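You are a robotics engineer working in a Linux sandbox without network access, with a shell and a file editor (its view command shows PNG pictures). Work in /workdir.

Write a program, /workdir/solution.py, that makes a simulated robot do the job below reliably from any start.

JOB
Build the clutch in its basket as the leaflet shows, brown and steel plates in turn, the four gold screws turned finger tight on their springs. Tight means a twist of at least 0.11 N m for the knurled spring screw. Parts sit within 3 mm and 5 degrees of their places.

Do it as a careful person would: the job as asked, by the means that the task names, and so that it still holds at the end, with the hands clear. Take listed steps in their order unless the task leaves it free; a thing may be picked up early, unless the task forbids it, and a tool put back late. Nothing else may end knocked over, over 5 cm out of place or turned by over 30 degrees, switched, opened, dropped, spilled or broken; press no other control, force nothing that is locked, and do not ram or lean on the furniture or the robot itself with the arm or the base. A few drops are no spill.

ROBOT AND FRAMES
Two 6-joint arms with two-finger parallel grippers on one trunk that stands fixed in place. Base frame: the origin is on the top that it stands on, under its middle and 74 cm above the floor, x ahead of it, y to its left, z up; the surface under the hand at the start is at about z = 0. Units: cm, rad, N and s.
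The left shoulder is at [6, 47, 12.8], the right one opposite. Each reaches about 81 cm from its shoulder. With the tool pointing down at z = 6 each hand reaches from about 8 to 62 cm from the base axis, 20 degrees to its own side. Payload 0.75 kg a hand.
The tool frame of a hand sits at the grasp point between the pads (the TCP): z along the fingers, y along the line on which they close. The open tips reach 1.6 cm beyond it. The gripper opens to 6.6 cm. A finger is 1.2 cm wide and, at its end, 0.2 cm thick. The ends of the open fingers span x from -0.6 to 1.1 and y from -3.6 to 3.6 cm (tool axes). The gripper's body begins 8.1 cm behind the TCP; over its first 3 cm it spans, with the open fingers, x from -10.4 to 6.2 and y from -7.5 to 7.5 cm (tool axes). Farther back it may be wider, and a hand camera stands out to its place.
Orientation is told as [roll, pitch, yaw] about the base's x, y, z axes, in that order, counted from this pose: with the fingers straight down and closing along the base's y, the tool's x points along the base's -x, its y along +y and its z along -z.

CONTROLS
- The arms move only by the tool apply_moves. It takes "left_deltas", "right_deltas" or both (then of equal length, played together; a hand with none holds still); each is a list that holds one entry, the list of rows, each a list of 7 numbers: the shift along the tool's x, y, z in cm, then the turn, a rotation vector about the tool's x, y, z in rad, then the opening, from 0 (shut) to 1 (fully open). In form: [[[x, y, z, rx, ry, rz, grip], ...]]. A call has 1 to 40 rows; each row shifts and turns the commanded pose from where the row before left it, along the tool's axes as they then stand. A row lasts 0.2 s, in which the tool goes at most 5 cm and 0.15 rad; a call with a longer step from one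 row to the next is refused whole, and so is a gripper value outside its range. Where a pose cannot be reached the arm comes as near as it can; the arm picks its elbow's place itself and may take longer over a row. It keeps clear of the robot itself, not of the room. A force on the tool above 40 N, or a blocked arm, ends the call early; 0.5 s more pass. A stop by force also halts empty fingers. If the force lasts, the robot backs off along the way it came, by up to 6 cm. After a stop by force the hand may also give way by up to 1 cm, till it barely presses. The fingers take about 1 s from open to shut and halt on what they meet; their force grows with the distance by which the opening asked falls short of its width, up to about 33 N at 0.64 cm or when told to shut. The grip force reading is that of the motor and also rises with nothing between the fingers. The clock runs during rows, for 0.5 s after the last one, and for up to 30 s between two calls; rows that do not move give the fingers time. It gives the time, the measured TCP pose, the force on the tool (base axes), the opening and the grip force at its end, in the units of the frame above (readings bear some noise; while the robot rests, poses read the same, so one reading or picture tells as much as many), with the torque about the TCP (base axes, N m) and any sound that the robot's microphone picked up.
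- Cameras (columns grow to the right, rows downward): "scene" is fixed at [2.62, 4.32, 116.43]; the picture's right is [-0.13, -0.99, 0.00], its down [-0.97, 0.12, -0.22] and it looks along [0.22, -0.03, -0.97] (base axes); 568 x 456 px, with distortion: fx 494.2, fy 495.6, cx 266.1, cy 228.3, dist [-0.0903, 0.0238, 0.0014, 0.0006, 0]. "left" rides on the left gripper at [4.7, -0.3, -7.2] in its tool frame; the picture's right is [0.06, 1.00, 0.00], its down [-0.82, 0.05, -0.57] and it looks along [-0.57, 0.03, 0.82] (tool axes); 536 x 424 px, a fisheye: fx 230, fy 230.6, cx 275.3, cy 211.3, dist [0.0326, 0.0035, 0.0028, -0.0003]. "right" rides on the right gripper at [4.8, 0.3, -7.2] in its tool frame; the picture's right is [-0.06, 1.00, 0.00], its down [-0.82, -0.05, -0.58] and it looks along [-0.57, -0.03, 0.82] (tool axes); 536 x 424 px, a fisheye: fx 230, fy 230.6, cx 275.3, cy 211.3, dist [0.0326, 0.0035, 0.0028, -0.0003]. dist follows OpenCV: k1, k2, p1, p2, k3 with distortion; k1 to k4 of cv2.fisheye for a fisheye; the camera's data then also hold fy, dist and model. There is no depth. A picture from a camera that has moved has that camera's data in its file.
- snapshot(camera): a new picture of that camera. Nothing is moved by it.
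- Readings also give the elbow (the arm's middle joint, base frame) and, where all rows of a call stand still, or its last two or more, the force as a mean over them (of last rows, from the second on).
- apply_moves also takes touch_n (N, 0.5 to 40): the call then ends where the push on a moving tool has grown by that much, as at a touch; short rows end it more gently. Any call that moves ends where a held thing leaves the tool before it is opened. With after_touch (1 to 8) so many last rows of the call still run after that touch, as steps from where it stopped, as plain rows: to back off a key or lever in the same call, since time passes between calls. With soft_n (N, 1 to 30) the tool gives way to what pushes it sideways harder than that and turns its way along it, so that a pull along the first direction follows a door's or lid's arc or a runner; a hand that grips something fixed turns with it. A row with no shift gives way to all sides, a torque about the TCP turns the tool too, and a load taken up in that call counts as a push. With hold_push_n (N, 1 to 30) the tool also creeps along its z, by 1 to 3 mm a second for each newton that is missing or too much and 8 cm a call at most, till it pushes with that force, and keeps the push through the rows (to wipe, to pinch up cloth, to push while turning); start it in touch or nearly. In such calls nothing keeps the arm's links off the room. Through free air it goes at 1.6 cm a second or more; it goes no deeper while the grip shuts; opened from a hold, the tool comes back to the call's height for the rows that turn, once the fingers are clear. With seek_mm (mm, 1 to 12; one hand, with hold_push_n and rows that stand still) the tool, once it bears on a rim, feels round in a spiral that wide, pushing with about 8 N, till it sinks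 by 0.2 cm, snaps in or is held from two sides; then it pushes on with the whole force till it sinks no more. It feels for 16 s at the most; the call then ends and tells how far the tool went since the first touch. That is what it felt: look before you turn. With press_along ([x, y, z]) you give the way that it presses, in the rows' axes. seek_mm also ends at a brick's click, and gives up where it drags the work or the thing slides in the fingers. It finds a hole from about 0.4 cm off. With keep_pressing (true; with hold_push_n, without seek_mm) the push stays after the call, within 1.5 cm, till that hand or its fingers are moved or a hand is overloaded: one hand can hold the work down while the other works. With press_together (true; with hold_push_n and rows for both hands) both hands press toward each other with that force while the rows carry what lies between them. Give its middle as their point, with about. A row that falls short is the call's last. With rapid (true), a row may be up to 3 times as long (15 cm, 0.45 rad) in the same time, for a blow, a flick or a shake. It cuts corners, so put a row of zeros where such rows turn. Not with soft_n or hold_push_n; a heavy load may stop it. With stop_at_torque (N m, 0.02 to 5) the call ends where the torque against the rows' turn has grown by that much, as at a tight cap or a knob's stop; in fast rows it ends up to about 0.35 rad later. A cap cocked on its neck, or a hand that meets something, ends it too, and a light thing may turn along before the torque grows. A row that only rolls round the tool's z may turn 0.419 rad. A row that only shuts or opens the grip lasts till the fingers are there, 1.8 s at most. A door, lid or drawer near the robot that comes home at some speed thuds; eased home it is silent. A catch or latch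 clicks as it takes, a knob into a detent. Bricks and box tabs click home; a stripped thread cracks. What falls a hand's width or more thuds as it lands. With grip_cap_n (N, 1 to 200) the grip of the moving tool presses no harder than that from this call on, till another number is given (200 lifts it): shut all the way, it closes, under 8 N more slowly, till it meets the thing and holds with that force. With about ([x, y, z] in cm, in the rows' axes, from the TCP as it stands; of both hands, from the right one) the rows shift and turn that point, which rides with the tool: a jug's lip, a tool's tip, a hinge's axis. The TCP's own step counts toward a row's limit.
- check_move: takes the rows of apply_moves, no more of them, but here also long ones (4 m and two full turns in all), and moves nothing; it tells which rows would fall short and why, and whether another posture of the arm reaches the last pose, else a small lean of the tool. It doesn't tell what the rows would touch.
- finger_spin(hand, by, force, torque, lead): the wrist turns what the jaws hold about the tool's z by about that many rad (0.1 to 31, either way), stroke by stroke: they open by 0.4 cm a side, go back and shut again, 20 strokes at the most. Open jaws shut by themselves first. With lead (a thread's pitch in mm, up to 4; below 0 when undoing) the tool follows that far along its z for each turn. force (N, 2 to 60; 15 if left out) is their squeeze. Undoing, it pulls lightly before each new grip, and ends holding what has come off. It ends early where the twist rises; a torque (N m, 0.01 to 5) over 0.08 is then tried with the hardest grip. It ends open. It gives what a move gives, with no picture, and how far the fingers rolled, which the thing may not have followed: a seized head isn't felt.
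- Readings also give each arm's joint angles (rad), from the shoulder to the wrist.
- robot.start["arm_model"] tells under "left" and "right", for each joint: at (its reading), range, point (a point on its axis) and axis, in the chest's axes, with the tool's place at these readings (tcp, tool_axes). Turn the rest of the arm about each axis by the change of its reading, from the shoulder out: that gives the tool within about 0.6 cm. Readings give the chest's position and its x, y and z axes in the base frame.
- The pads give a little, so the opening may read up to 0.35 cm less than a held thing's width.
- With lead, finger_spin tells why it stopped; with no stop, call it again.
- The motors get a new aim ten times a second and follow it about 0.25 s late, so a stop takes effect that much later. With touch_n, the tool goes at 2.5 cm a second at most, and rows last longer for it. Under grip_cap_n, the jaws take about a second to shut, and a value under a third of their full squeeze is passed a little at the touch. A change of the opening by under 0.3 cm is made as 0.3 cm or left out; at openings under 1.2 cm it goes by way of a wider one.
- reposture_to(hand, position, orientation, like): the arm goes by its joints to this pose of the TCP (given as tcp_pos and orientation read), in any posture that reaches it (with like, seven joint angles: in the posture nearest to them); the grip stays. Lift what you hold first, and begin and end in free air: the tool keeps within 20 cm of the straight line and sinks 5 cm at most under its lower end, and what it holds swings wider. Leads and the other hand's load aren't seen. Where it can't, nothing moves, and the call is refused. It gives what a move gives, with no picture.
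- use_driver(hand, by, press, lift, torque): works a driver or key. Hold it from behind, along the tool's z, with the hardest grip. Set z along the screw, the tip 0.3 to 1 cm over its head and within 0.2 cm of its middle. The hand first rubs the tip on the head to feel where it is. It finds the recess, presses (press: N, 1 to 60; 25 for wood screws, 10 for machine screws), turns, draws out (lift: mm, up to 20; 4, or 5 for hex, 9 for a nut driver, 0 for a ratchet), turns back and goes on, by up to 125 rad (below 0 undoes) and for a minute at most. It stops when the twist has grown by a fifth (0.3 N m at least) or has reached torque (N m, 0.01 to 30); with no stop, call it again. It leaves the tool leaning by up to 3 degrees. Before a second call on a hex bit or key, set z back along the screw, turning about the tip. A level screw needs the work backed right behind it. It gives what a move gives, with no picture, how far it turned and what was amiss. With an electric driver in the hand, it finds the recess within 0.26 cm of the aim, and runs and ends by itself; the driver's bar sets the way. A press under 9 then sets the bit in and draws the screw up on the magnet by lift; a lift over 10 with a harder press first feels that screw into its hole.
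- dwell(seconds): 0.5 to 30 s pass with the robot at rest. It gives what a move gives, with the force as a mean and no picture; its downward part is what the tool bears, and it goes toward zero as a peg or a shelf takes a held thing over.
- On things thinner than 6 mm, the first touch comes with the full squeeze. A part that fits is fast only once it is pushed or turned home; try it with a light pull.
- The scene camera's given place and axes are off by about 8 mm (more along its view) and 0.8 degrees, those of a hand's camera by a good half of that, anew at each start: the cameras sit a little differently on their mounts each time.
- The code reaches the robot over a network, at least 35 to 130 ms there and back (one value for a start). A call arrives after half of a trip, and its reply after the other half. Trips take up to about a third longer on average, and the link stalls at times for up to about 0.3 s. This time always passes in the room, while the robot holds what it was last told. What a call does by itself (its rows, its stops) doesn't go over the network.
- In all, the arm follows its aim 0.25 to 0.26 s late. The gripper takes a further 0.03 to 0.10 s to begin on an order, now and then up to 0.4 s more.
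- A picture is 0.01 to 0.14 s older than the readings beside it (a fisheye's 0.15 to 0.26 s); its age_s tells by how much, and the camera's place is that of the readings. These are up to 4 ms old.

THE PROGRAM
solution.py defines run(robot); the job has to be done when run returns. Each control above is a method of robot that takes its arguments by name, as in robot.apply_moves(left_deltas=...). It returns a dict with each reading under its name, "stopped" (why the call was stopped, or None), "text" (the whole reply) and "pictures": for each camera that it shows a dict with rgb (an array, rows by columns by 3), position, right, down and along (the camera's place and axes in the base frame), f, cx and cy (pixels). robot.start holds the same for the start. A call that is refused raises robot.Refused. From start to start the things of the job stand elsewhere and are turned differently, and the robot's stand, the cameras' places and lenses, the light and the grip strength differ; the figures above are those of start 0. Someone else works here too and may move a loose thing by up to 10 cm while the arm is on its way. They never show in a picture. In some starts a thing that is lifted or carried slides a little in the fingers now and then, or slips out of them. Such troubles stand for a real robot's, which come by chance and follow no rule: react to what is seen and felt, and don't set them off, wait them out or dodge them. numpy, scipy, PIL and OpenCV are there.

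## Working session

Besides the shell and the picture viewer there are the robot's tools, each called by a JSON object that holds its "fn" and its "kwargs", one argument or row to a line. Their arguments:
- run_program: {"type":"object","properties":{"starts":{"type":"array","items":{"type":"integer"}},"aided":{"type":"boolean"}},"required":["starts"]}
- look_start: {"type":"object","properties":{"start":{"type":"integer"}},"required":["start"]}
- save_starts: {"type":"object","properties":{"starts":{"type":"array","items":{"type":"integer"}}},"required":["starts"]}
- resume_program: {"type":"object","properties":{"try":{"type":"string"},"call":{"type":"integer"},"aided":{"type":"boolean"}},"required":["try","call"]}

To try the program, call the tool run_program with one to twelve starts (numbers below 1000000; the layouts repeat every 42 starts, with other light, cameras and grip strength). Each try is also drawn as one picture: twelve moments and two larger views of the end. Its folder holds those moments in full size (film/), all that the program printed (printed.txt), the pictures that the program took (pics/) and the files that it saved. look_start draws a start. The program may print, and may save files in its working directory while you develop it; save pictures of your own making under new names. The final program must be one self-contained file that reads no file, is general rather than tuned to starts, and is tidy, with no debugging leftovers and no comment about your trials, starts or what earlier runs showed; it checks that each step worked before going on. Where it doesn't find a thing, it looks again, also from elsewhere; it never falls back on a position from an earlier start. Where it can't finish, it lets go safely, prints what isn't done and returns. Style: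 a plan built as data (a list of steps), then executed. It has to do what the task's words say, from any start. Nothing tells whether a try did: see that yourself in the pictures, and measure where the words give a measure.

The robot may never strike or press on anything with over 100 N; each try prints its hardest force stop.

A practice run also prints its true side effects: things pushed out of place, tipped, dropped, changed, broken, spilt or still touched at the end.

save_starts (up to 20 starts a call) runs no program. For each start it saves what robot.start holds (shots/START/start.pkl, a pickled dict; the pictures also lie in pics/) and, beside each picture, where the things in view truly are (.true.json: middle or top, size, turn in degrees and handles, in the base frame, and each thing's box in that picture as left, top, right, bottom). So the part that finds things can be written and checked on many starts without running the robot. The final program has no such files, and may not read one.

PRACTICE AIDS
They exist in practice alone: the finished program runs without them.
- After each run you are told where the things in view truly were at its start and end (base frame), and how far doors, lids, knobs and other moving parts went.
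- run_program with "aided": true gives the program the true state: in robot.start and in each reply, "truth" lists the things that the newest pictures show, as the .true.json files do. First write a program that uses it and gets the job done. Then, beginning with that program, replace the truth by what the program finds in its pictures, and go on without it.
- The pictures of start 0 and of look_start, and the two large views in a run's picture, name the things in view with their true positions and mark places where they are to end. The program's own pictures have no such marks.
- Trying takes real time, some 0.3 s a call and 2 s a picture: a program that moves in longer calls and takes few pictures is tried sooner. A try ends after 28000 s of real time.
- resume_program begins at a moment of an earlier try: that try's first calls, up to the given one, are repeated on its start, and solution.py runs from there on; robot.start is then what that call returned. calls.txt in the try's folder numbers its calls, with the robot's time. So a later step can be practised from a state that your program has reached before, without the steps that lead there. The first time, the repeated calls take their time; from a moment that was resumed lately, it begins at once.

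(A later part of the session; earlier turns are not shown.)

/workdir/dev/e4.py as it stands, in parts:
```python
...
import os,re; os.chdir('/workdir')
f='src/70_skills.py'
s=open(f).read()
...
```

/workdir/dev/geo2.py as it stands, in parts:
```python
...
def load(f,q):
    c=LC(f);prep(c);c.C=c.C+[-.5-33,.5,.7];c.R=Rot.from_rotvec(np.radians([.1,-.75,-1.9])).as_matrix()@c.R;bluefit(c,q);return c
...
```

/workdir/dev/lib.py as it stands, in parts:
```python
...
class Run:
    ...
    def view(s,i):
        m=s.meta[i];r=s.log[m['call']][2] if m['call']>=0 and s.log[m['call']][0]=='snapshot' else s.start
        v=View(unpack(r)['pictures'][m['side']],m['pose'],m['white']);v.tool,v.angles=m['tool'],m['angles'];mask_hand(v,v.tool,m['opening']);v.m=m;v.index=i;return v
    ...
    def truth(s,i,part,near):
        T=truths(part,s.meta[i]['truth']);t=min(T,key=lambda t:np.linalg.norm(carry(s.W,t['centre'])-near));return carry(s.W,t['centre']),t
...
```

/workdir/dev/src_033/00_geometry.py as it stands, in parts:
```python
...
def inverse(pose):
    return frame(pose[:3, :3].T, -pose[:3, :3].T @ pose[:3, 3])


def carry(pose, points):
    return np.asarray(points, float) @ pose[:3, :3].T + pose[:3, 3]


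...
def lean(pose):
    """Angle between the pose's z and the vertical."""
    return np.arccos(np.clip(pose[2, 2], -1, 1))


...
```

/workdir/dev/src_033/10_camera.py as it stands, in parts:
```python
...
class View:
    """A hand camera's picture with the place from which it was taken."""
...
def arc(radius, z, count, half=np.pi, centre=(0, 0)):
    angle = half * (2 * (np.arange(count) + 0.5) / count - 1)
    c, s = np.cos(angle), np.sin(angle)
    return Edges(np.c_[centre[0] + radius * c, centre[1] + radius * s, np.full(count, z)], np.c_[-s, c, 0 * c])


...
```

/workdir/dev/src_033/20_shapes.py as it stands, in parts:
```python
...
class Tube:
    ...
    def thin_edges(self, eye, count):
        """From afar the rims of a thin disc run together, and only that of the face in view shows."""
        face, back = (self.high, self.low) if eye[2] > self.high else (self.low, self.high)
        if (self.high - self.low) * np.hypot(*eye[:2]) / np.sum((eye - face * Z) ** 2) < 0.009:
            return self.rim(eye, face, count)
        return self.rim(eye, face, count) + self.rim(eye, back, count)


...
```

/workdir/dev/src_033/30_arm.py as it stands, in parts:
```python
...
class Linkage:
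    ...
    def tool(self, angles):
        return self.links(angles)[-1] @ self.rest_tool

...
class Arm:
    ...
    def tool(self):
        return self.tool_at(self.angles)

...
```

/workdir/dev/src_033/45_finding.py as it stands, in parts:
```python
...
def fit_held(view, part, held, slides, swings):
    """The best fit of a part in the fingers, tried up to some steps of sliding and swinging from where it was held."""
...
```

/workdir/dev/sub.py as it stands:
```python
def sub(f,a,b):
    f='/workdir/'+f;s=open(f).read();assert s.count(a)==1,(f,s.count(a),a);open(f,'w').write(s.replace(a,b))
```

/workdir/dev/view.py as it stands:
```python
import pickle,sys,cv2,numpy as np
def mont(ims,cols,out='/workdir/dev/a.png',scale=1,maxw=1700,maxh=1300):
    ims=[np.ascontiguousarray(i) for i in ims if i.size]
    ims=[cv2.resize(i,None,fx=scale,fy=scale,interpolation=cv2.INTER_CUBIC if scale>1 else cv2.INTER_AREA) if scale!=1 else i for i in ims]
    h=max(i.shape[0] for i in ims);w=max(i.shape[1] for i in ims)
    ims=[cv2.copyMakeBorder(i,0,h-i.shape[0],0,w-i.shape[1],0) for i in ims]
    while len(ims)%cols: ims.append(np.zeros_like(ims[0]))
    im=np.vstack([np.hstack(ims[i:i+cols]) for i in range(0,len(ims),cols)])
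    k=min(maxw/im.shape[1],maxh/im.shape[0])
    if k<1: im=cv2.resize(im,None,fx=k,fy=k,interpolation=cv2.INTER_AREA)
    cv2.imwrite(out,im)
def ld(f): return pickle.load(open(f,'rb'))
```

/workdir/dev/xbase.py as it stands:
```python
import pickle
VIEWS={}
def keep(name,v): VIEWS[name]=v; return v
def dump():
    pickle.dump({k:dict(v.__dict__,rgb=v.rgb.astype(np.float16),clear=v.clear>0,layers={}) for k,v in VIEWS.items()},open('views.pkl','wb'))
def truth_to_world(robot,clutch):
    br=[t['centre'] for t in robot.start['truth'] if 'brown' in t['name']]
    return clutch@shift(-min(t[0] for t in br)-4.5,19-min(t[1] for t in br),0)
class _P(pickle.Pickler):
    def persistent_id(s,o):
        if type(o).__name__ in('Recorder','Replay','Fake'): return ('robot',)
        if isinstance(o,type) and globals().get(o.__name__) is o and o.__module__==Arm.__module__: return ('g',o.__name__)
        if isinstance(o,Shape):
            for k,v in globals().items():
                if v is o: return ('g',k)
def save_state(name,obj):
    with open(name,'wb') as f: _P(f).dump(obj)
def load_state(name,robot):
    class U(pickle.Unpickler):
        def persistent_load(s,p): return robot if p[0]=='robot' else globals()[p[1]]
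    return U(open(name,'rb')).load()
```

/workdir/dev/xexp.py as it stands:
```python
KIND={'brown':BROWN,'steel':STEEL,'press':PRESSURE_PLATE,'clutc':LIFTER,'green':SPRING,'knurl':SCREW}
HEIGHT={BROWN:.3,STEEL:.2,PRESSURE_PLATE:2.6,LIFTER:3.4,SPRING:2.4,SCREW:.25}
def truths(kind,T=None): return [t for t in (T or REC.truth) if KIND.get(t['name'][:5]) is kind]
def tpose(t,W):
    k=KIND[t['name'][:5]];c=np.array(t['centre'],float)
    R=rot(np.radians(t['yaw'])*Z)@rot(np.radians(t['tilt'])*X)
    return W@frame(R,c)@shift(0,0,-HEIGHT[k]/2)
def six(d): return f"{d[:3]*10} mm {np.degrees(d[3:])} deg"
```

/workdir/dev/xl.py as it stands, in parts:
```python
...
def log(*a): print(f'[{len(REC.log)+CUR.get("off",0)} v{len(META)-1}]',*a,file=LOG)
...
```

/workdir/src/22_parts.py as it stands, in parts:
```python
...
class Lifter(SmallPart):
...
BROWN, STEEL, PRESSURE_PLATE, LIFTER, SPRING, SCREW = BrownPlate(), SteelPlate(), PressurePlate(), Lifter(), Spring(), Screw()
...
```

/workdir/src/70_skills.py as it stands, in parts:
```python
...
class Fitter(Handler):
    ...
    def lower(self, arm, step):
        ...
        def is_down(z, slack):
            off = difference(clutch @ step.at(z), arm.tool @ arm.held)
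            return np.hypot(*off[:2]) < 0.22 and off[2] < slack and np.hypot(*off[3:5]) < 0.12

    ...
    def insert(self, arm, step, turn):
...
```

```bash
cd /workdir/dev; cat > t27.py <<'E'
from lib import *
import os
D=[]
for d in sorted(glob.glob('/workdir/runs/03[3-7]_*')):
    try: r=Run(os.path.basename(d))
    except Exception as e: continue
    idx=[i for i,m in enumerate(r.meta) if m['load']=='lifter' and 'fits' in m and m['fits'][0][0]=='lifter' and m['held'] is not None and m['held'][2,2]<-.5 and len(m['fits'])>=9]
    if '1740' not in d: idx=idx[:1]+idx[-2:]
    else: idx=idx[::3]
    for i in idx:
        v=r.view(i);m=v.m
        try: c,t=r.truth(i,LIFTER,carry(v.tool@m['held'],LIFTER.core))
        except Exception: continue
        g=inverse(v.tool)@m['fits'][4][1]
        v.layers={};v.m=None
        D.append((os.path.basename(d),i,dict(v.__dict__,rgb=v.rgb.astype(np.uint8),clear=v.clear.astype(np.float16),field=None),g,t['tilt'],c))
pickle.dump(D,open('/tmp/lift.pkl','wb'));print(len(D))
E
python t27.py
cat > t28.py <<'E'
from lib import *
D=pickle.load(open('/tmp/lift.pkl','rb'))
def mk(x):
    v=View.__new__(View);v.__dict__.update(x);v.rgb=v.rgb.astype(np.float32);v.clear=v.field=v.clear.astype(np.float32);return v
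D=[(n,i,mk(x),g,t,c) for n,i,x,g,t,c in D]
def variant(ntip,npin,nfl):
    def edges(self,eye): return [(self.stem.edges(eye, 12) + self.flange.thin_edges(eye, nfl) + self.pin.edges(eye, npin) + arc(0.457, 3.42, ntip), None)]
    Lifter.edges=edges
    E=[]
    for n,i,v,g,t,c in D:
        f=fit_held(v,LIFTER,g,1,1);w=f
        if t>9: w=fit_held(v,LIFTER,g,4,8)
        E.append((t,np.degrees(lean(f.pose)),f.support,np.degrees(lean(w.pose)),w.support))
    E=np.array(E);s=E[:,0]<=9
    print(ntip,npin,nfl,'rms %.2f'%np.sqrt(np.mean((E[s,0]-E[s,1])**2)),'support q',np.quantile(E[s,2],[0,.05,.25,.5]),'\n',E[~s])
for a in ((16,20,32),(36,20,32),(36,12,24)): variant(*a)
E
time python t28.py
```

```text
82
16 20 32 rms 1.81 support q [0.431 0.685 0.75  0.795] 
 [[108.    107.511   0.931 107.197   0.966]
 [ 61.     61.187   0.847  61.169   0.875]
 [ 16.      2.997   0.723  15.66    0.765]
 [ 17.      0.514   0.72   17.449   0.791]
 [ 16.      0.525   0.784   0.886   0.796]
 [ 62.     61.162   0.724  61.468   0.763]
 [ 63.     63.604   0.833  61.585   0.849]]
36 20 32 rms 1.68 support q [0.422 0.698 0.764 0.8  ] 
 [[108.    107.418   0.974 106.86    0.974]
 [ 61.     61.161   0.852  61.037   0.862]
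 [ 16.      0.65    0.754  16.385   0.812]
 [ 17.      0.247   0.742  17.294   0.819]
 [ 16.      0.678   0.79    0.719   0.82 ]
 [ 62.     61.626   0.761  61.338   0.806]
 [ 63.     61.672   0.873  61.899   0.889]]
36 12 24 rms 1.76 support q [0.462 0.731 0.777 0.825] 
 [[108.    106.371   0.906 106.748   0.969]
 [ 61.     61.488   0.847  61.149   0.875]
 [ 16.      1.952   0.796  15.856   0.8  ]
 [ 17.      0.348   0.812  17.018   0.841]
 [ 16.      0.8     0.833   0.818   0.854]
 [ 62.     61.775   0.776  61.74    0.81 ]
 [ 63.     64.318   0.906  64.192   0.906]]
real	0m31.031s
user	0m30.150s
sys	0m0.282s
```

```bash
cd /workdir; python - <<'E'
import glob,re
for d in sorted(glob.glob('runs/03[3-7]*')):
    try: L=open(d+'/log.txt').read().split('\n')
    except: continue
    step=''
    for i,l in enumerate(L):
        if '=====' in l: step=l.split('===== ')[1].split(' t ')[0]
        if 'lowered False' in l:
            a=L[i-1];h=L[i-2]
            same=a.split(']')[0]==l.split(']')[0]
            if same and 'clutch' in a: print(d[5:],step,'| part at',a.split('part at')[1],'|',h.split('truth err')[-1][:32])
            else: print(d[5:],step,'| high', a.split('] ')[1][:50] if 'press' in a else '')
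E
```

```text
034_start24 lifter | part at  (2.3 1.3 45.9 mm|-0.9 -1.1 -0.8) |  [ 1.9  1.2 -0.3] tilt 4/1 yaw 5
034_start26 lifter | part at  (2.5 2.0 50.2 mm|-5.3 4.3 -0.3) |  [ 1.8  2.  -0.6] tilt 13/7 yaw 
034_start26 lifter | part at  (1.8 1.3 51.3 mm|1.8 -2.4 0.1) |  [1.1 1.2 0.4] tilt 0/3 yaw 172
034_start26 spring 1 | part at  (2.3 2.2 66.3 mm|-1.1 0.6 0.6) |  [ 2.6  1.9 -2.8] tilt 0/1 yaw 6
034_start26 spring 4 | high 
034_start31 lifter | part at  (2.0 1.7 45.5 mm|0.1 -3.2 -1.7) |  [ 1.4  0.9 -0.9] tilt 2/3 yaw -
034_start31 lifter | part at  (1.7 1.7 51.7 mm|2.3 -2.8 0.1) |  [ 1.3  1.2 -0.6] tilt 0/4 yaw -
035_start32 lifter | part at  (1.0 -2.0 46.7 mm|-1.3 2.4 -2.2) |  [ 1.3 -1.3 -0.7] tilt 4/3 yaw -
035_start34 spring 1 | part at  (0.8 1.3 81.8 mm|-4.6 3.4 0.0) |  [ 0.6  0.9 -0.8] tilt 15/6 yaw 
035_start34 spring 1 | part at  (0.2 0.4 76.6 mm|2.4 -1.0 -0.1) |  [-1.   0.4  0.5] tilt 7/2 yaw 2
035_start36 lifter | part at  (-0.6 6.0 47.9 mm|0.9 1.3 0.5) |  [-0.6  2.9 -2.2] tilt 11/2 yaw 
035_start39 first steel plate | part at  (0.2 -0.1 72.2 mm|0.1 0.1 0.3) |  [-0.3  0.9 -1. ] tilt 0/0 yaw 3
035_start41 second steel plate | part at  (0.1 0.0 72.1 mm|0.5 -0.1 -0.1) |  [ 0.3  0.6 -1. ] tilt 1/1 yaw 8
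035_start41 second steel plate | part at  (0.2 0.3 72.5 mm|0.4 0.1 -0.0) |  [ 0.2  1.  -0.7] tilt 1/1 yaw 9
036_start221 screw 4 | part at  (2.4 -1.5 100.2 mm|-0.4 1.1 -1.2) |  [ 0.9 -0.9  0.3] tilt 0/1 yaw -
036_start221 screw 4 | part at  (3.3 -0.9 100.4 mm|-2.5 -0.6 0.5) |  [ 1.5 -1.8 -0.2] tilt 0/2 yaw -
036_start733 second brown plate | part at  (-1.4 1.8 65.4 mm|0.9 0.8 0.4) |  [ 0.3 -0.5  0.4] tilt 1/1 yaw -
036_start733 screw 1 | part at  (4.7 -10.0 97.0 mm|-22.2 -14.5 2.1) |  [ 1.  -1.9  1.2] tilt 24/26 yaw
037_start1224 screw 1 | part at  (1.8 -2.6 97.3 mm|-2.7 -1.1 -0.1) |  [ 2.2 -2.4 -1.6] tilt 0/3 yaw -
037_start1331 third brown plate | part at  (-1.6 1.6 66.4 mm|0.6 1.0 0.3) |  [-0.5 -0.8  0.8] tilt 1/1 yaw -
037_start1589 lifter | part at  (2.3 -1.6 49.8 mm|-2.4 -3.8 0.3) |  [ 1.8 -1.2  0.4] tilt 0/5 yaw 1
037_start1589 spring 2 | part at  (-0.3 2.4 65.8 mm|-2.8 -0.9 0.3) |  [-1.   3.2 -3.2] tilt 0/3 yaw 2
037_start1740 third brown plate | part at  (-1.4 -2.3 68.3 mm|-1.3 0.7 0.1) |  [-0.7  0.2 -0.4] tilt 1/1 yaw 1
037_start1740 lifter | part at  (2.9 2.3 45.2 mm|-0.6 -0.1 -0.7) |  [ 2.   1.8 -0.9] tilt 6/1 yaw 9
037_start1740 lifter | high 
037_start1740 lifter | part at  (-2.0 -0.4 57.4 mm|-3.6 2.2 0.1) |  [1.7 2.2 1.2] tilt 21/4 yaw 11
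037_start1740 lifter | high press (-4.6 0.7 3.1 mm|-0.4 -0.0 -0.1) None
037_start1740 lifter | part at  (0.0 2.9 49.1 mm|-3.7 -0.3 -0.0) |  [-0.3  2.2  0.9] tilt 10/4 yaw 
037_start808 first brown plate | part at  (0.4 2.4 67.1 mm|2.0 0.3 -0.1) |  [-0.8  0.  -0.9] tilt 1/2 yaw -
037_start808 spring 2 | part at  (1.4 -2.2 65.5 mm|4.7 3.9 -0.5) |  [ 2.1 -2.4 -4.5] tilt 0/6 yaw -
037_start996 spring 2 | part at  (0.5 0.2 76.7 mm|-2.3 0.4 -0.1) |  [-0.7  1.4 -0.3] tilt 2/2 yaw 4
```

```bash
cd /workdir; cat > dev/e.py <<'E'
import sys;sys.path.insert(0,'/workdir/dev')
from sub import sub
sub('src/70_skills.py','np.hypot(*off[:2]) < 0.22 and','np.hypot(*off[:2]) < 0.4 and')
E
python dev/e.py; for f in runs/03[4-7]*/log.txt; do grep -H -B4 -A3 "fingers missed" $f | sed -e 's/runs\/03._start//' -e 's/\/log.txt//' | cut -c1-175; done
```

```text
26-[230 v67] locate steel plate [ 24.7 -29.5   1.3] score 0.83 truth err [ 0.4  0.8 -1.4] tilt 0/0 yaw -90
26-[236 v69] locate screw [ 21.6 -28.6   2. ] score 0.87 truth err [ 1.5  0.4 -0. ] tilt 83/86 yaw -64
26-[236 v69] PICK screw right [ 21.6 -28.6   2. ] slope 0.18 upper True table False open 3.2
26-[240 v70] spot (-0.0 1.8 -0.7 mm|-3.0 -4.0 0.3) 0.76 0.64 n120 truth err [ 0.   1.3 -0.9] tilt 83/84 yaw -64
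26:[248 v70] TROUBLE the fingers missed the screw in ['fetch', 'g', 'pick', 'g', 'grasp'] 0.76 0.64 n120
26-[251 v70] anchor left True moved [-1.7  0.7 -0.7]
26-[258 v72] locate steel plate [ 24.4 -29.3   1.3] score 0.83 truth err [ 0.8  1.2 -1.2] tilt 0/0 yaw -90
26-[264 v74] locate screw [ 21.1 -28.3   2.5] score 0.78 truth err [-0.5  0.3  4.5] tilt 80/72 yaw -138
31-[827 v178] locate screw [52.   3.3  0.8] score 0.97 truth err [ 1.  -0.2  0.6] tilt 180/180 yaw -140
31-[827 v178] route 9.7 hand_to_hand
31-[827 v178] PICK screw left [52.   3.3  0.8] slope 0.30 upper False table False open 2.2
31-[831 v179] spot (0.2 -0.1 -0.3 mm|-0.1 0.2 -0.0) 0.82 0.83 n83 truth err [ 0.8 -0.3  0.8] tilt 180/180 yaw -140
31:[840 v179] TROUBLE the fingers missed the screw in ['fetch', 'g', 'pick', 'g', 'grasp'] 0.82 0.83 n83
31-[841 v179] anchor right True moved [-1.8 -0.5 -1.1]
31-[850 v181] locate screw [52.   3.3  0.8] score 0.97 truth err [ 0.6 -0.2  0.7] tilt 180/180 yaw -146
31-[850 v181] route 9.6 hand_to_hand
36-[936 v174] locate screw [ 46.3 -11.9   0.8] score 0.96 truth err [0.  0.8 1.1] tilt 180/179 yaw 8
36-[936 v174] route 8.2 hand_to_hand
36-[936 v174] PICK screw right [ 46.3 -11.9   0.8] slope 0.01 upper False table False open 2.2
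36-[940 v175] spot (0.1 -0.4 -0.4 mm|0.2 0.5 0.0) 0.86 0.87 n77 truth err [-0.1  0.4  1.4] tilt 180/179 yaw 8
36:[949 v175] TROUBLE the fingers missed the screw in ['fetch', 'g', 'pick', 'g', 'grasp'] 0.86 0.87 n77
36-[959 v177] locate screw [ 46.3 -11.8   0.8] score 0.96 truth err [0.1 0.4 1.2] tilt 180/180 yaw 11
36-[959 v177] route 8.3 hand_to_hand
36-[959 v177] PICK screw right [ 46.3 -11.8   0.8] slope 0.01 upper False table False open 2.2
1224-[999 v195] locate screw [ 42.  -21.    0.8] score 0.94 truth err [ 0.2 -0.2  0.6] tilt 180/180 yaw -80
1224-[999 v195] route 8.3 hand_to_hand
1224-[999 v195] PICK screw right [ 42.  -21.    0.8] slope 0.00 upper False table False open 2.2
1224-[1003 v196] spot (-0.4 -0.4 -0.9 mm|-0.3 -0.5 0.0) 0.93 0.93 n76 truth err [-0.2  0.1  1.5] tilt 180/179 yaw -80
1224:[1012 v196] TROUBLE the fingers missed the screw in ['fetch', 'g', 'pick', 'g', 'grasp'] 0.93 0.93 n76
1224-[1022 v198] locate screw [ 54.3 -11.7   0.9] score 0.93 truth err [-0.1 -0.2  1.5] tilt 180/179 yaw 29
1224-[1022 v198] route 8.8 hand_to_hand
1224-[1022 v198] PICK screw right [ 54.3 -11.7   0.9] slope 0.13 upper False table False open 2.2
1331-[976 v201] locate screw [ 28.4 -41.5   1. ] score 0.77 truth err [ 0.6 -0.8  1.9] tilt 97/99 yaw 139
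1331-[976 v201] route 14.0 hand_to_hand
1331-[976 v201] PICK screw right [ 28.4 -41.5   1. ] slope 0.58 upper False table False open 2.2
1331-[981 v202] spot (3.9 -2.7 0.1 mm|-0.6 -1.5 -0.2) 0.49 0.74 n97 truth err [ 3.3 -2.6  5.2] tilt 97/100 yaw 139
1331:[989 v202] TROUBLE the fingers missed the screw in ['fetch', 'g', 'pick', 'g', 'grasp'] 0.49 0.74 n97
1331-[992 v202] anchor left True moved [-1.7  0.5 -0.5]
1331-[999 v204] locate screw [ 40.1 -49.5   0.9] score 0.94 truth err [1.4 0.3 1.4] tilt 180/180 yaw -85
1331-[999 v204] route 9.0 hand_to_hand
--
1331-[1150 v222] locate screw [ 28.4 -41.2   1. ] score 0.78 truth err [ 0.9 -0.3  1.6] tilt 97/95 yaw 139
1331-[1150 v222] route 15.7 hand_to_hand
1331-[1150 v222] PICK screw right [ 28.4 -41.2   1. ] slope 0.60 upper False table False open 2.2
1331-[1154 v223] spot (1.0 -1.0 -0.1 mm|-0.9 2.8 0.2) 0.51 0.58 n83 truth err [ 1.5 -0.9  2.8] tilt 97/95 yaw 139
1331:[1162 v223] TROUBLE the fingers missed the screw in ['fetch', 'g', 'pick', 'g', 'grasp'] 0.51 0.58 n83
1331-[1172 v225] locate screw [ 28.6 -40.6   0.8] score 0.83 truth err [ 2.1  0.7 -0.8] tilt 97/91 yaw 133
1331-[1184 v229] locate screw [ 28.5 -40.7   1. ] score 0.76 truth err [1.  0.4 1.8] tilt 97/95 yaw 133
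1331-[1184 v229] route 15.9 hand_to_hand
1740-[198 v60] locate brown plate [38.3  9.4  1.5] score 0.86 truth err [ 0.8 -0.7  0.2] tilt 0/0 yaw -90
1740-[198 v60] route 1.9 direct
1740-[198 v60] PICK brown plate left [38.3  9.4  1.5] slope 0.01 upper True table False open 3.6
1740-[202 v61] spot (-0.2 0.2 -0.1 mm|-0.2 -0.4 -0.0) 0.85 0.85 n129 truth err [ 0.7 -0.5  0.1] tilt 0/0 yaw -90
1740:[212 v61] TROUBLE the fingers missed the brown plate in ['fetch', 'g', 'pick', 'g', 'grasp'] 0.85 0.85 n129
1740-[222 v63] locate brown plate [22.1 25.3  1.5] score 0.87 truth err [ 0.9 -0.  -0. ] tilt 0/0 yaw -90
1740-[222 v63] route 2.6 direct
1740-[222 v63] PICK brown plate left [22.1 25.3  1.5] slope 0.15 upper True table False open 3.6
```

```bash
cd /workdir; cat src/00_geometry.py; sed -n 1,95p src/10_camera.py; cat src/15_colours.py src/21_hand.py src/25_clutch.py
```

```text
"""Build the clutch pack: five plates, the lifter, the pressure plate, four springs and four screws.

The arms' readings are only roughly true, so every grasp and every insertion is steered by
fitting models of the parts to the hand cameras' pictures. Units: cm, rad, N.
"""
from collections import Counter
from contextlib import contextmanager, suppress
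from dataclasses import dataclass, replace
from functools import cache
from itertools import islice, product

import cv2
import numpy as np
from scipy import ndimage
from scipy.optimize import least_squares
from scipy.spatial.distance import cdist
from scipy.spatial.transform import Rotation

X, Y, Z = np.eye(3)


class Trouble(Exception):
    """A step did not work out."""


class Stopped(Trouble):
    """The robot ended a move early."""


# ---------------------------------------------------------------- poses (4 x 4 matrices)

def rot(vector):
    return cv2.Rodrigues(np.asarray(vector, float))[0]


def rotvec(matrix):
    skew = np.array([matrix[2, 1] - matrix[1, 2], matrix[0, 2] - matrix[2, 0], matrix[1, 0] - matrix[0, 1]]) / 2
    sine, cosine = np.sqrt(skew @ skew), (np.trace(matrix) - 1) / 2
    if cosine < -0.9:
        return Rotation.from_matrix(matrix).as_rotvec()
    return skew * (np.arctan2(sine, cosine) / sine if sine > 1e-12 else 1.0)


def cross(a, b):
    return np.array([a[1] * b[2] - a[2] * b[1], a[2] * b[0] - a[0] * b[2], a[0] * b[1] - a[1] * b[0]])


def frame(axes=None, at=(0, 0, 0)):
    pose = np.eye(4)
    pose[:3, 3] = at
    if axes is not None:
        pose[:3, :3] = axes
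    return pose


def shift(x, y, z):
    return frame(at=(x, y, z))


def yawed(angle):
    return frame(rot(angle * Z))


def inverse(pose):
    return frame(pose[:3, :3].T, -pose[:3, :3].T @ pose[:3, 3])


def carry(pose, points):
    return np.asarray(points, float) @ pose[:3, :3].T + pose[:3, 3]


def nudge(six):
    return frame(rot(six[3:]), six[:3])


def difference(a, b):
    """Shift and turn from pose a to pose b, in the axes of a."""
    step = inverse(a) @ b
    return np.r_[step[:3, 3], rotvec(step[:3, :3])]


def blend(a, b, share):
    return a @ nudge(difference(a, b) * share)


def unit(vectors):
    return vectors / (np.linalg.norm(vectors, axis=-1, keepdims=True) + 1e-12)


def lattice(xs, ys, zs):
    return np.stack(np.meshgrid(xs, ys, zs, indexing="ij"), -1).astype(float)


def squared_up(matrix):
    u, _, v = np.linalg.svd(matrix)
    return u @ v


def heading(pose):
    return np.arctan2(pose[1, 0], pose[0, 0])


def lean(pose):
    """Angle between the pose's z and the vertical."""
    return np.arccos(np.clip(pose[2, 2], -1, 1))


def apart(a, b):
    """Level distance between two poses."""
    return np.hypot(*(a[:2, 3] - b[:2, 3]))


def wrapped(angle, period=2 * np.pi):
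    return (angle + period / 2) % period - period / 2


def turn_onto(a, b):
    """The least rotation that takes unit vector a to unit vector b."""
    axis = np.cross(a, b)
    if np.linalg.norm(axis) < 1e-9:
        axis = np.cross(a, X if abs(a[0]) < 0.9 else Y)
    return rot(unit(axis) * np.arccos(np.clip(a @ b, -1, 1)))


# ---------------------------------------------------------------- pictures

class View:
    """A hand camera's picture with the place from which it was taken."""

    def __init__(self, picture, pose, white=(1, 1, 1)):
        self.pose = pose
        self.focal = np.array([picture["f"], picture.get("fy", picture["f"])])
        self.middle = np.array([picture["cx"], picture["cy"]])
        self.lens = np.array(picture["dist"], float)[:4]
        self.rgb = cv2.GaussianBlur(np.minimum(picture["rgb"] * np.float32(white), np.float32(255 * min(white))), (0, 0), 0.6)
        self.field = self.clear = self.tool = self.angles = self.opening = None
        self.layers = {}

    @property
    def eye(self):
        return self.pose[:3, 3]

    def stretch(self, angle):
        square = angle * angle
        k = self.lens
        return 1 + square * (k[0] + square * (k[1] + square * (k[2] + square * k[3])))

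    def project(self, points):
        local = (np.asarray(points, float) - self.eye) @ self.pose[:3, :3]
        radius = np.hypot(local[..., 0], local[..., 1]) + 1e-12
        angle = np.arctan2(radius, local[..., 2])
        return local[..., :2] * (angle * self.stretch(angle) / radius)[..., None] * self.focal + self.middle

    def rays(self, pixels):
        flat = (np.asarray(pixels, float) - self.middle) / self.focal
        bent = np.hypot(flat[..., 0], flat[..., 1]) + 1e-12
        angle = bent
        for _ in range(6):
            angle = bent / self.stretch(angle)
        local = np.concatenate([flat * (np.sin(angle) / bent)[..., None], np.cos(angle)[..., None]], -1)
        return local @ self.pose[:3, :3].T

    def at_height(self, pixels, z):
        rays = self.rays(pixels)
        return self.eye + rays * ((z - self.eye[2]) / np.minimum(rays[..., 2], -1e-3))[..., None]

    def sample(self, image, pixels, smooth=cv2.INTER_LINEAR):
        flat = np.asarray(pixels, np.float32).reshape(-1, 2)
        grid = np.zeros((len(flat) // 256 + 1, 256, 2), np.float32)
        grid.reshape(-1, 2)[:len(flat)] = flat
        values = cv2.remap(image, grid, None, smooth).reshape((-1,) + image.shape[2:])
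        return values[:len(flat)].reshape(np.shape(pixels)[:-1] + image.shape[2:])

    def shows(self, colour, pixels):
        """How much of a colour the picture has at the pixels."""
        if colour not in self.layers:
            self.layers[colour] = colour(self.rgb).astype(np.float32)
        return self.sample(self.layers[colour], pixels)

    def sees(self, points):
        pixels = self.project(points)
        between = np.abs((points - self.tool[:3, 3]) @ self.tool[:3, 1]) < self.opening / 2 + 0.15
        return np.where(between, self.sample(self.field, pixels), self.sample(self.clear, pixels)) > 0.5


@dataclass
class Edges:
    """Points on a model's edges; seen from outside, the body lies to the left of the direction."""
    points: np.ndarray
    directions: np.ndarray

    def __add__(self, other):
        return Edges(np.vstack([self.points, other.points]), np.vstack([self.directions, other.directions]))

    def __len__(self):
        return len(self.points)

    def where(self, keep):
        return Edges(self.points[keep], self.directions[keep])

    def moved(self, pose):
        return Edges(carry(pose, self.points), self.directions @ pose[:3, :3].T)

    def reversed(self):
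        return Edges(self.points, -self.directions)

    def mirrored(self):
        return self + Edges(self.points * [1, -1, 1], self.directions * [-1, 1, -1])

    def around(self, count, phase=0.0):
        return joined([self.moved(yawed(phase + 2 * np.pi * k / count)) for k in range(count)])


def joined(pieces):
    return Edges(np.vstack([e.points for e in pieces]), np.vstack([e.directions for e in pieces]))


def line(a, b, count, margin=0.12):
    a, b = np.array(a, float), np.array(b, float)
# ---------------------------------------------------------------- colours (each from 0 to 1)

def ramp(value, low, high):
    return np.clip((value - low) / (high - low), 0, 1)


def tints(rgb):
    """Logarithms of red over green and of green over blue; both are zero for bare metal."""
    logs = np.log(np.maximum(rgb, 0) + 6)
    return logs[..., 0] - logs[..., 1], logs[..., 1] - logs[..., 2]


def brown(rgb):
    red, yellow = tints(rgb)
    return ramp(red - 0.45 * yellow, 0.12, 0.18) * ramp(yellow, 0.1, 0.2)


def gold(rgb):
    red, yellow = tints(rgb)
    return ramp(yellow - red, 0.2, 0.34) * ramp(red, -0.08, 0.02)


def green(rgb):
    red, yellow = tints(rgb)
    return ramp(red, 0.08, -0.2) * ramp(yellow, 0.05, 0.2)


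def grey(rgb):
    red, yellow = tints(rgb)
    return ramp(np.abs(red + yellow), 0.42, 0.22) * ramp(np.abs(red - yellow), 0.3, 0.18) * ramp(rgb[..., 1], 30, 55)


def light_wood(rgb):
    """Wood that is lighter than the wood round it."""
    wood = (1 - np.maximum.reduce([colour(rgb) for colour in (brown, gold, green, grey)])) * ramp(tints(rgb)[1], 0.1, 0.2)
    shade = np.log(rgb[..., 1] + 10)
    usual = cv2.GaussianBlur(shade * wood, (0, 0), 14) / (cv2.GaussianBlur(wood, (0, 0), 14) + 1e-3)
    return 0.4 + wood * (ramp(shade - usual, -0.1, 0.15) - 0.4)


def sharp(rgb):
    """Not a colour: how near an edge is."""
    shade = np.log(np.maximum(rgb, 0) + 25)
    slope = np.sqrt(sum(cv2.Sobel(shade, cv2.CV_32F, *way, scale=1 / 8) ** 2 for way in ((1, 0), (0, 1))).mean(2))
    return cv2.GaussianBlur(ramp(slope, 0.012, 0.08), (0, 0), 0.7)


def blueness(rgb):
    return (rgb[..., 2] - rgb[..., 0]) / (rgb[..., 2] + rgb[..., 0] + 10)


def blue_inside(inner, outer):
    return ramp(blueness(inner) - blueness(outer), 0.1, 0.22)


def grey_inside(inner, outer):
    return ramp(grey(inner) - grey(outer), 0.2, 0.6)


def green_ends(inner, outer):
    return ramp(green(inner) - green(outer), 0.0, 0.4)


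def gold_ends(inner, outer):
    return ramp(gold(inner) - gold(outer), 0.0, 0.4)


def darker_inside(inner, outer):
    return ramp(outer.sum(-1) / (inner.sum(-1) + 1), 1.15, 1.5)
# ---------------------------------------------------------------- the hand

FULL_OPENING = 6.6
TIP = np.array([0.32, 0.0, 1.61])
TIP_NEAR, TIP_FAR = np.array([0.81, 0, 1.615]), np.array([-0.167, 0, 1.6])
FINGER_FAR, FINGER_NEAR = np.array([-2.39, 0.614, -4.47]), np.array([1.345, 1.349, -1.07])
TIP_BACK = TIP_NEAR + 0.182 * Y
PAD = TIP - 0.35 * Z
DOWN = np.diag([-1.0, 1.0, -1.0])
FINGER_SECTIONS = np.array([  # z, least x, most x, inner y, outer y
    (-8.1, -2.8, 2.8, 0.0, 2.4), (-6.0, -2.8, 2.8, 0.7, 2.4), (-4.5, -2.5, 2.5, 0.6, 2.3),
    (-1.07, -1.15, 1.4, 0.27, 1.35), (1.61, -0.17, 0.81, 0.0, 0.2)])
HAND_BODY = (Balls.at(lattice((-1.3, 1.3), np.linspace(-6.4, 6.4, 6), (-9.2, -10.9)), 1.7)
             + Balls.at(lattice((-9.2, -6.6, -4.0), (-1.4, 1.4), (-11.3, -13.4)), 1.9)
             + Balls.at([(5.0, 0, -8.2), (4.6, 0, -10.5)], 2.0) + Balls.at([(0, 0, -14), (0, 0, -17), (0, 0, -20)], 4.5))


def finger_points(heights, across):
    sections = np.transpose([np.interp(heights, FINGER_SECTIONS[:, 0], column) for column in FINGER_SECTIONS.T])
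    return np.vstack([lattice(np.linspace(far, near, across), (inner, outer), [z]).reshape(-1, 3) for z, far, near, inner, outer in sections])


FINE_FINGER = finger_points((1.61, 1.25, 0.85, 0.4, -0.1, -0.6, -1.07, -1.8, -2.6, -3.5, -4.5, -5.5, -6.5, -7.5), 4)
ROUGH_FINGER = finger_points((1.61, 0.3, -1.07, -2.8, -4.5, -6.5), 2)


def fingers(opening, points=FINE_FINGER):
    one = points + opening / 2 * Y
    return Balls.at(np.vstack([one, one * [1, -1, 1]]))


def hand_axes(azimuth, slant=0.0):
    """The camera looks toward azimuth; with slant the fingers point that way too."""
    return rot(azimuth * Z) @ rot(-slant * Y) @ DOWN


def finger_edges(opening):
    edges = line(TIP_FAR, TIP_NEAR, 5, 0.2) + line(FINGER_FAR, TIP_FAR, 24, 0.06) + line(TIP_BACK, FINGER_NEAR, 12, 0.1)
    return edges.reversed().moved(shift(0, opening / 2, 0)).mirrored()


def mask_hand(view, tool, opening):
    """Mark the field of the lens, and the part of it that is clear of the fingers."""
    root = TIP_FAR + 1.5 * (FINGER_FAR - TIP_FAR)
    knuckle = TIP_BACK + 1.8 * (FINGER_NEAR - TIP_BACK)
    corners = np.array([root, TIP_FAR, TIP_NEAR, TIP_BACK, knuckle, knuckle + [1.5, 0.5, 0], knuckle + [1.5, 40, 0], root + 40 * Y, root])
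    border = np.vstack([np.linspace(a, b, 24) for a, b in zip(corners, corners[1:])]) + opening / 2 * Y
    clear = np.zeros(view.rgb.shape[:2], np.uint8)
    cv2.circle(clear, tuple(int(c) for c in view.middle), int(1.16 * view.focal[0]), 1, -1)
    clear[int(view.project(carry(tool, FINGER_FAR))[1]):] = 0
    view.tool, view.opening, view.field = tool, opening, clear.astype(np.float32)
    for side in (1, -1):
        cv2.fillPoly(clear, [np.rint(view.project(carry(tool, border * [1, side, 1]))).astype(np.int32)], 0)
    view.clear = cv2.erode(clear, cv2.getStructuringElement(cv2.MORPH_ELLIPSE, (7, 7)), borderValue=0).astype(np.float32)


def camera_mount(picture, reading, opening):
    """The camera's pose in the tool frame, from where the fingers lie in its picture."""
    axes = squared_up(np.array([picture["right"], picture["down"], picture["along"]], float).T)
    view = View(picture, inverse(reading) @ frame(axes, picture["position"]))
    edges = finger_edges(opening)
    out = edge_normals(view, edges)[2]
    shade = np.log(view.rgb.mean(2) + 10)
    best, best_score = None, -np.inf
    steps = np.arange(-1.69, 1.7, 0.13)
    for z in steps:
        shifts = lattice(steps, steps, [z]).reshape(-1, 3)
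        pixels = view.project(edges.points + shifts[:, None])
        score = np.clip(view.sample(shade, pixels + 2 * out) - view.sample(shade, pixels - 2 * out), -0.3, 0.5).mean(1)
        if score.max() > best_score:
            best, best_score = shifts[score.argmax()], score.max()
    fit = fit_edges([view], lambda *_: [(edges, darker_inside)], shift(*best), [0.5] * 3 + [0.006] * 3, (4, 2, 1.5, 1.5), np.eye(4))
    return inverse(fit.pose) @ view.pose
# ---------------------------------------------------------------- the clutch and what stands round it

TABLE = (0, -64), (74, 64)
POST_TOP, POST_RADIUS = 9.05, 0.56
BASE_HALF, BASE_TOP, BASKET_TOP, HUB_TOP, HUB_FLANGE, SHAFT_TOP = 8.48, 1.2, 6.8, 6.3, 4.7, 5.67


class Clutch(Shape):
    """The empty basket and hub on their blue base; the origin is on the table under the middle."""
    CELL, HALF = 0.05, 9.0
    solids = (
        Block((0, 0, BASE_TOP / 2), (BASE_HALF, BASE_HALF, BASE_TOP / 2)), Lugs(10.95, 0, 1.75, 9.9, folds=4, phase=np.pi / 4),
        Tube(7.1, 0, 2.6), Tube(6.07, 0, 4.2), Tube(5.38, 0, HUB_FLANGE), Tube(1.3, 0, 5.27), Tube(0.88, 0, SHAFT_TOP),
        Lugs(6.07, 0, BASKET_TOP, 5.6, folds=8, phase=np.pi / 8, half=1.55),
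        Tube(3.73, 0, HUB_TOP, 3.34), Lugs(4.06, 0, HUB_TOP, 3.4, folds=6, half=1.34),
        *(Tube(POST_RADIUS, 0, POST_TOP, centre=post) for post in POSTS))
    base = line((BASE_HALF, -BASE_HALF, BASE_TOP), (BASE_HALF, BASE_HALF, BASE_TOP), 24, 0.03).around(4)
    holes = arc(0.285, POST_TOP, 12, centre=POSTS[0]).around(4)
    details = joined([
        arc(0.604, 1.36, 10, centre=(7.38, 7.38)).around(4),
        arc(0.55, 8.96, 14, centre=POSTS[0]).around(4),
        line((6.011, 0.985, BASKET_TOP), (5.624, 2.329, BASKET_TOP), 4).mirrored().around(8),
        arc(3.34, HUB_TOP, 40),
        arc(3.73, HUB_TOP, 3, 0.12).around(6, np.pi / 6),
        line((4.058, 0, HUB_TOP), (3.846, 1.334, HUB_TOP), 3, 0.2).mirrored().around(6),
        arc(5.38, HUB_FLANGE, 40),
        arc(0.883, SHAFT_TOP, 14),
        line((1.39, 0, 5.27), (0.695, 1.204, 5.27), 3, 0.2).around(6)])
    bare_metal = (arc(3.55, HUB_TOP, 40) + arc(5.85, BASKET_TOP, 3, 0.14).around(8, np.pi / 8) + arc(4.8, HUB_FLANGE, 40)).points

    def __init__(self):
        super().__init__()
        ticks = np.arange(-self.HALF, self.HALF + self.CELL / 2, self.CELL)
        tops = [solid.high * (solid.distance(lattice(ticks, ticks, [solid.high - 0.1])[:, :, 0]) < 0) for solid in self.solids]
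        self.relief = ndimage.grey_erosion(np.max(tops, 0), size=3)

    def inside(self, points):
        cells = np.clip(np.rint((points[..., :2] + self.HALF) / self.CELL).astype(int), 0, len(self.relief) - 1)
        return points[..., 2] < self.relief[cells[..., 0], cells[..., 1]] - 0.02

    def edges(self, eye):
        sides = joined([flanks(eye, POST_RADIUS, 6.0, 8.6, 5, centre) for centre in POSTS])
        return [(self.base, blue_inside), (self.holes, darker_inside), (self.details + sides, None)]


class Rest(Shape):
    """Two wooden rails on a board, on which a plate is laid out."""
    rails = [Block((x, 0, 0.65), (0.39, 6.42, 0.65)) for x in (-2.72, 2.72)]
    solids = (*rails, Block((0, 0, 0.15), (3.3, 6.42, 0.15)), Tube(0.6, 0, 0.85))
    colours, border, turns, reaches, most = (light_wood,), 1.0, np.arange(36) * np.pi / 36, (4, 3, 2), 5

    def footprint(self, points):
        return np.minimum(*(rail.distance(points + rail.centre[2] * Z) for rail in self.rails))

    def edges(self, eye):
        return [(joined([rail.top(0.6) for rail in self.rails]), None)]


class Rack(Shape):
    """A wooden bar with five holes."""
    solids = bar, foot = Block((0, 0, 1.1), (1.425, 10.59, 1.1)), Block((0, 0, 0.4), (1.425, 12.43, 0.4))
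    holes = joined([arc(0.35, 2.2, 6, centre=(0, 4.534 * k)) for k in range(-2, 3)])
    colours, border, turns, reaches, most = (light_wood,), 1.2, Rest.turns, (6, 3, 2), 1

    def footprint(self, points):
        return self.bar.distance(points + Z)

    def edges(self, eye):
        return [(self.bar.top(0.6), None), (self.holes, darker_inside)]


class Leaflet(Shape):
    """It leans back on its stand; the origin is in the middle of its lower edge."""
    HALF, BACK, TOP = 21.0, 14.7, 26.3
    solids = (Block((9.65, 0, TOP / 2), (9.65, HALF, TOP / 2)),)
    outline = line((0, HALF, 0.35), (0, -HALF, 0.35), 40, 0.02) + line((0, -HALF, 0.2), (BACK, -HALF, TOP), 24, 0.03).mirrored()
    colours, border, turns, reaches, most = (grey,), 2.5, np.arange(-1.2, 1.21, 0.06), (25, 15, 8, 4, 3), 1

    def footprint(self, points):
        return np.where(points[..., 0] < 2.5, self.distance(points + 0.3 * Z), np.inf)

    def distance(self, points):
        return np.maximum(super().distance(points), points @ unit(np.array([-self.TOP, 0, self.BACK])))

    def edges(self, eye):
        return [(self.outline, grey_inside)]


CLUTCH, REST, RACK, LEAFLET = Clutch(), Rest(), Rack(), Leaflet()
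MAST, ARM_FOOT = Shape(Tube(4.5, 0, 120)), Shape(Tube(10.2, 0, 2.5), Tube(7.5, 0, 16))
OFF_LIMITS = Shape(Block((130, 0, 0), (50, 200, 200)), *(Block((0, y, 0), (200, 50, 200)) for y in (-123, 123)))
```

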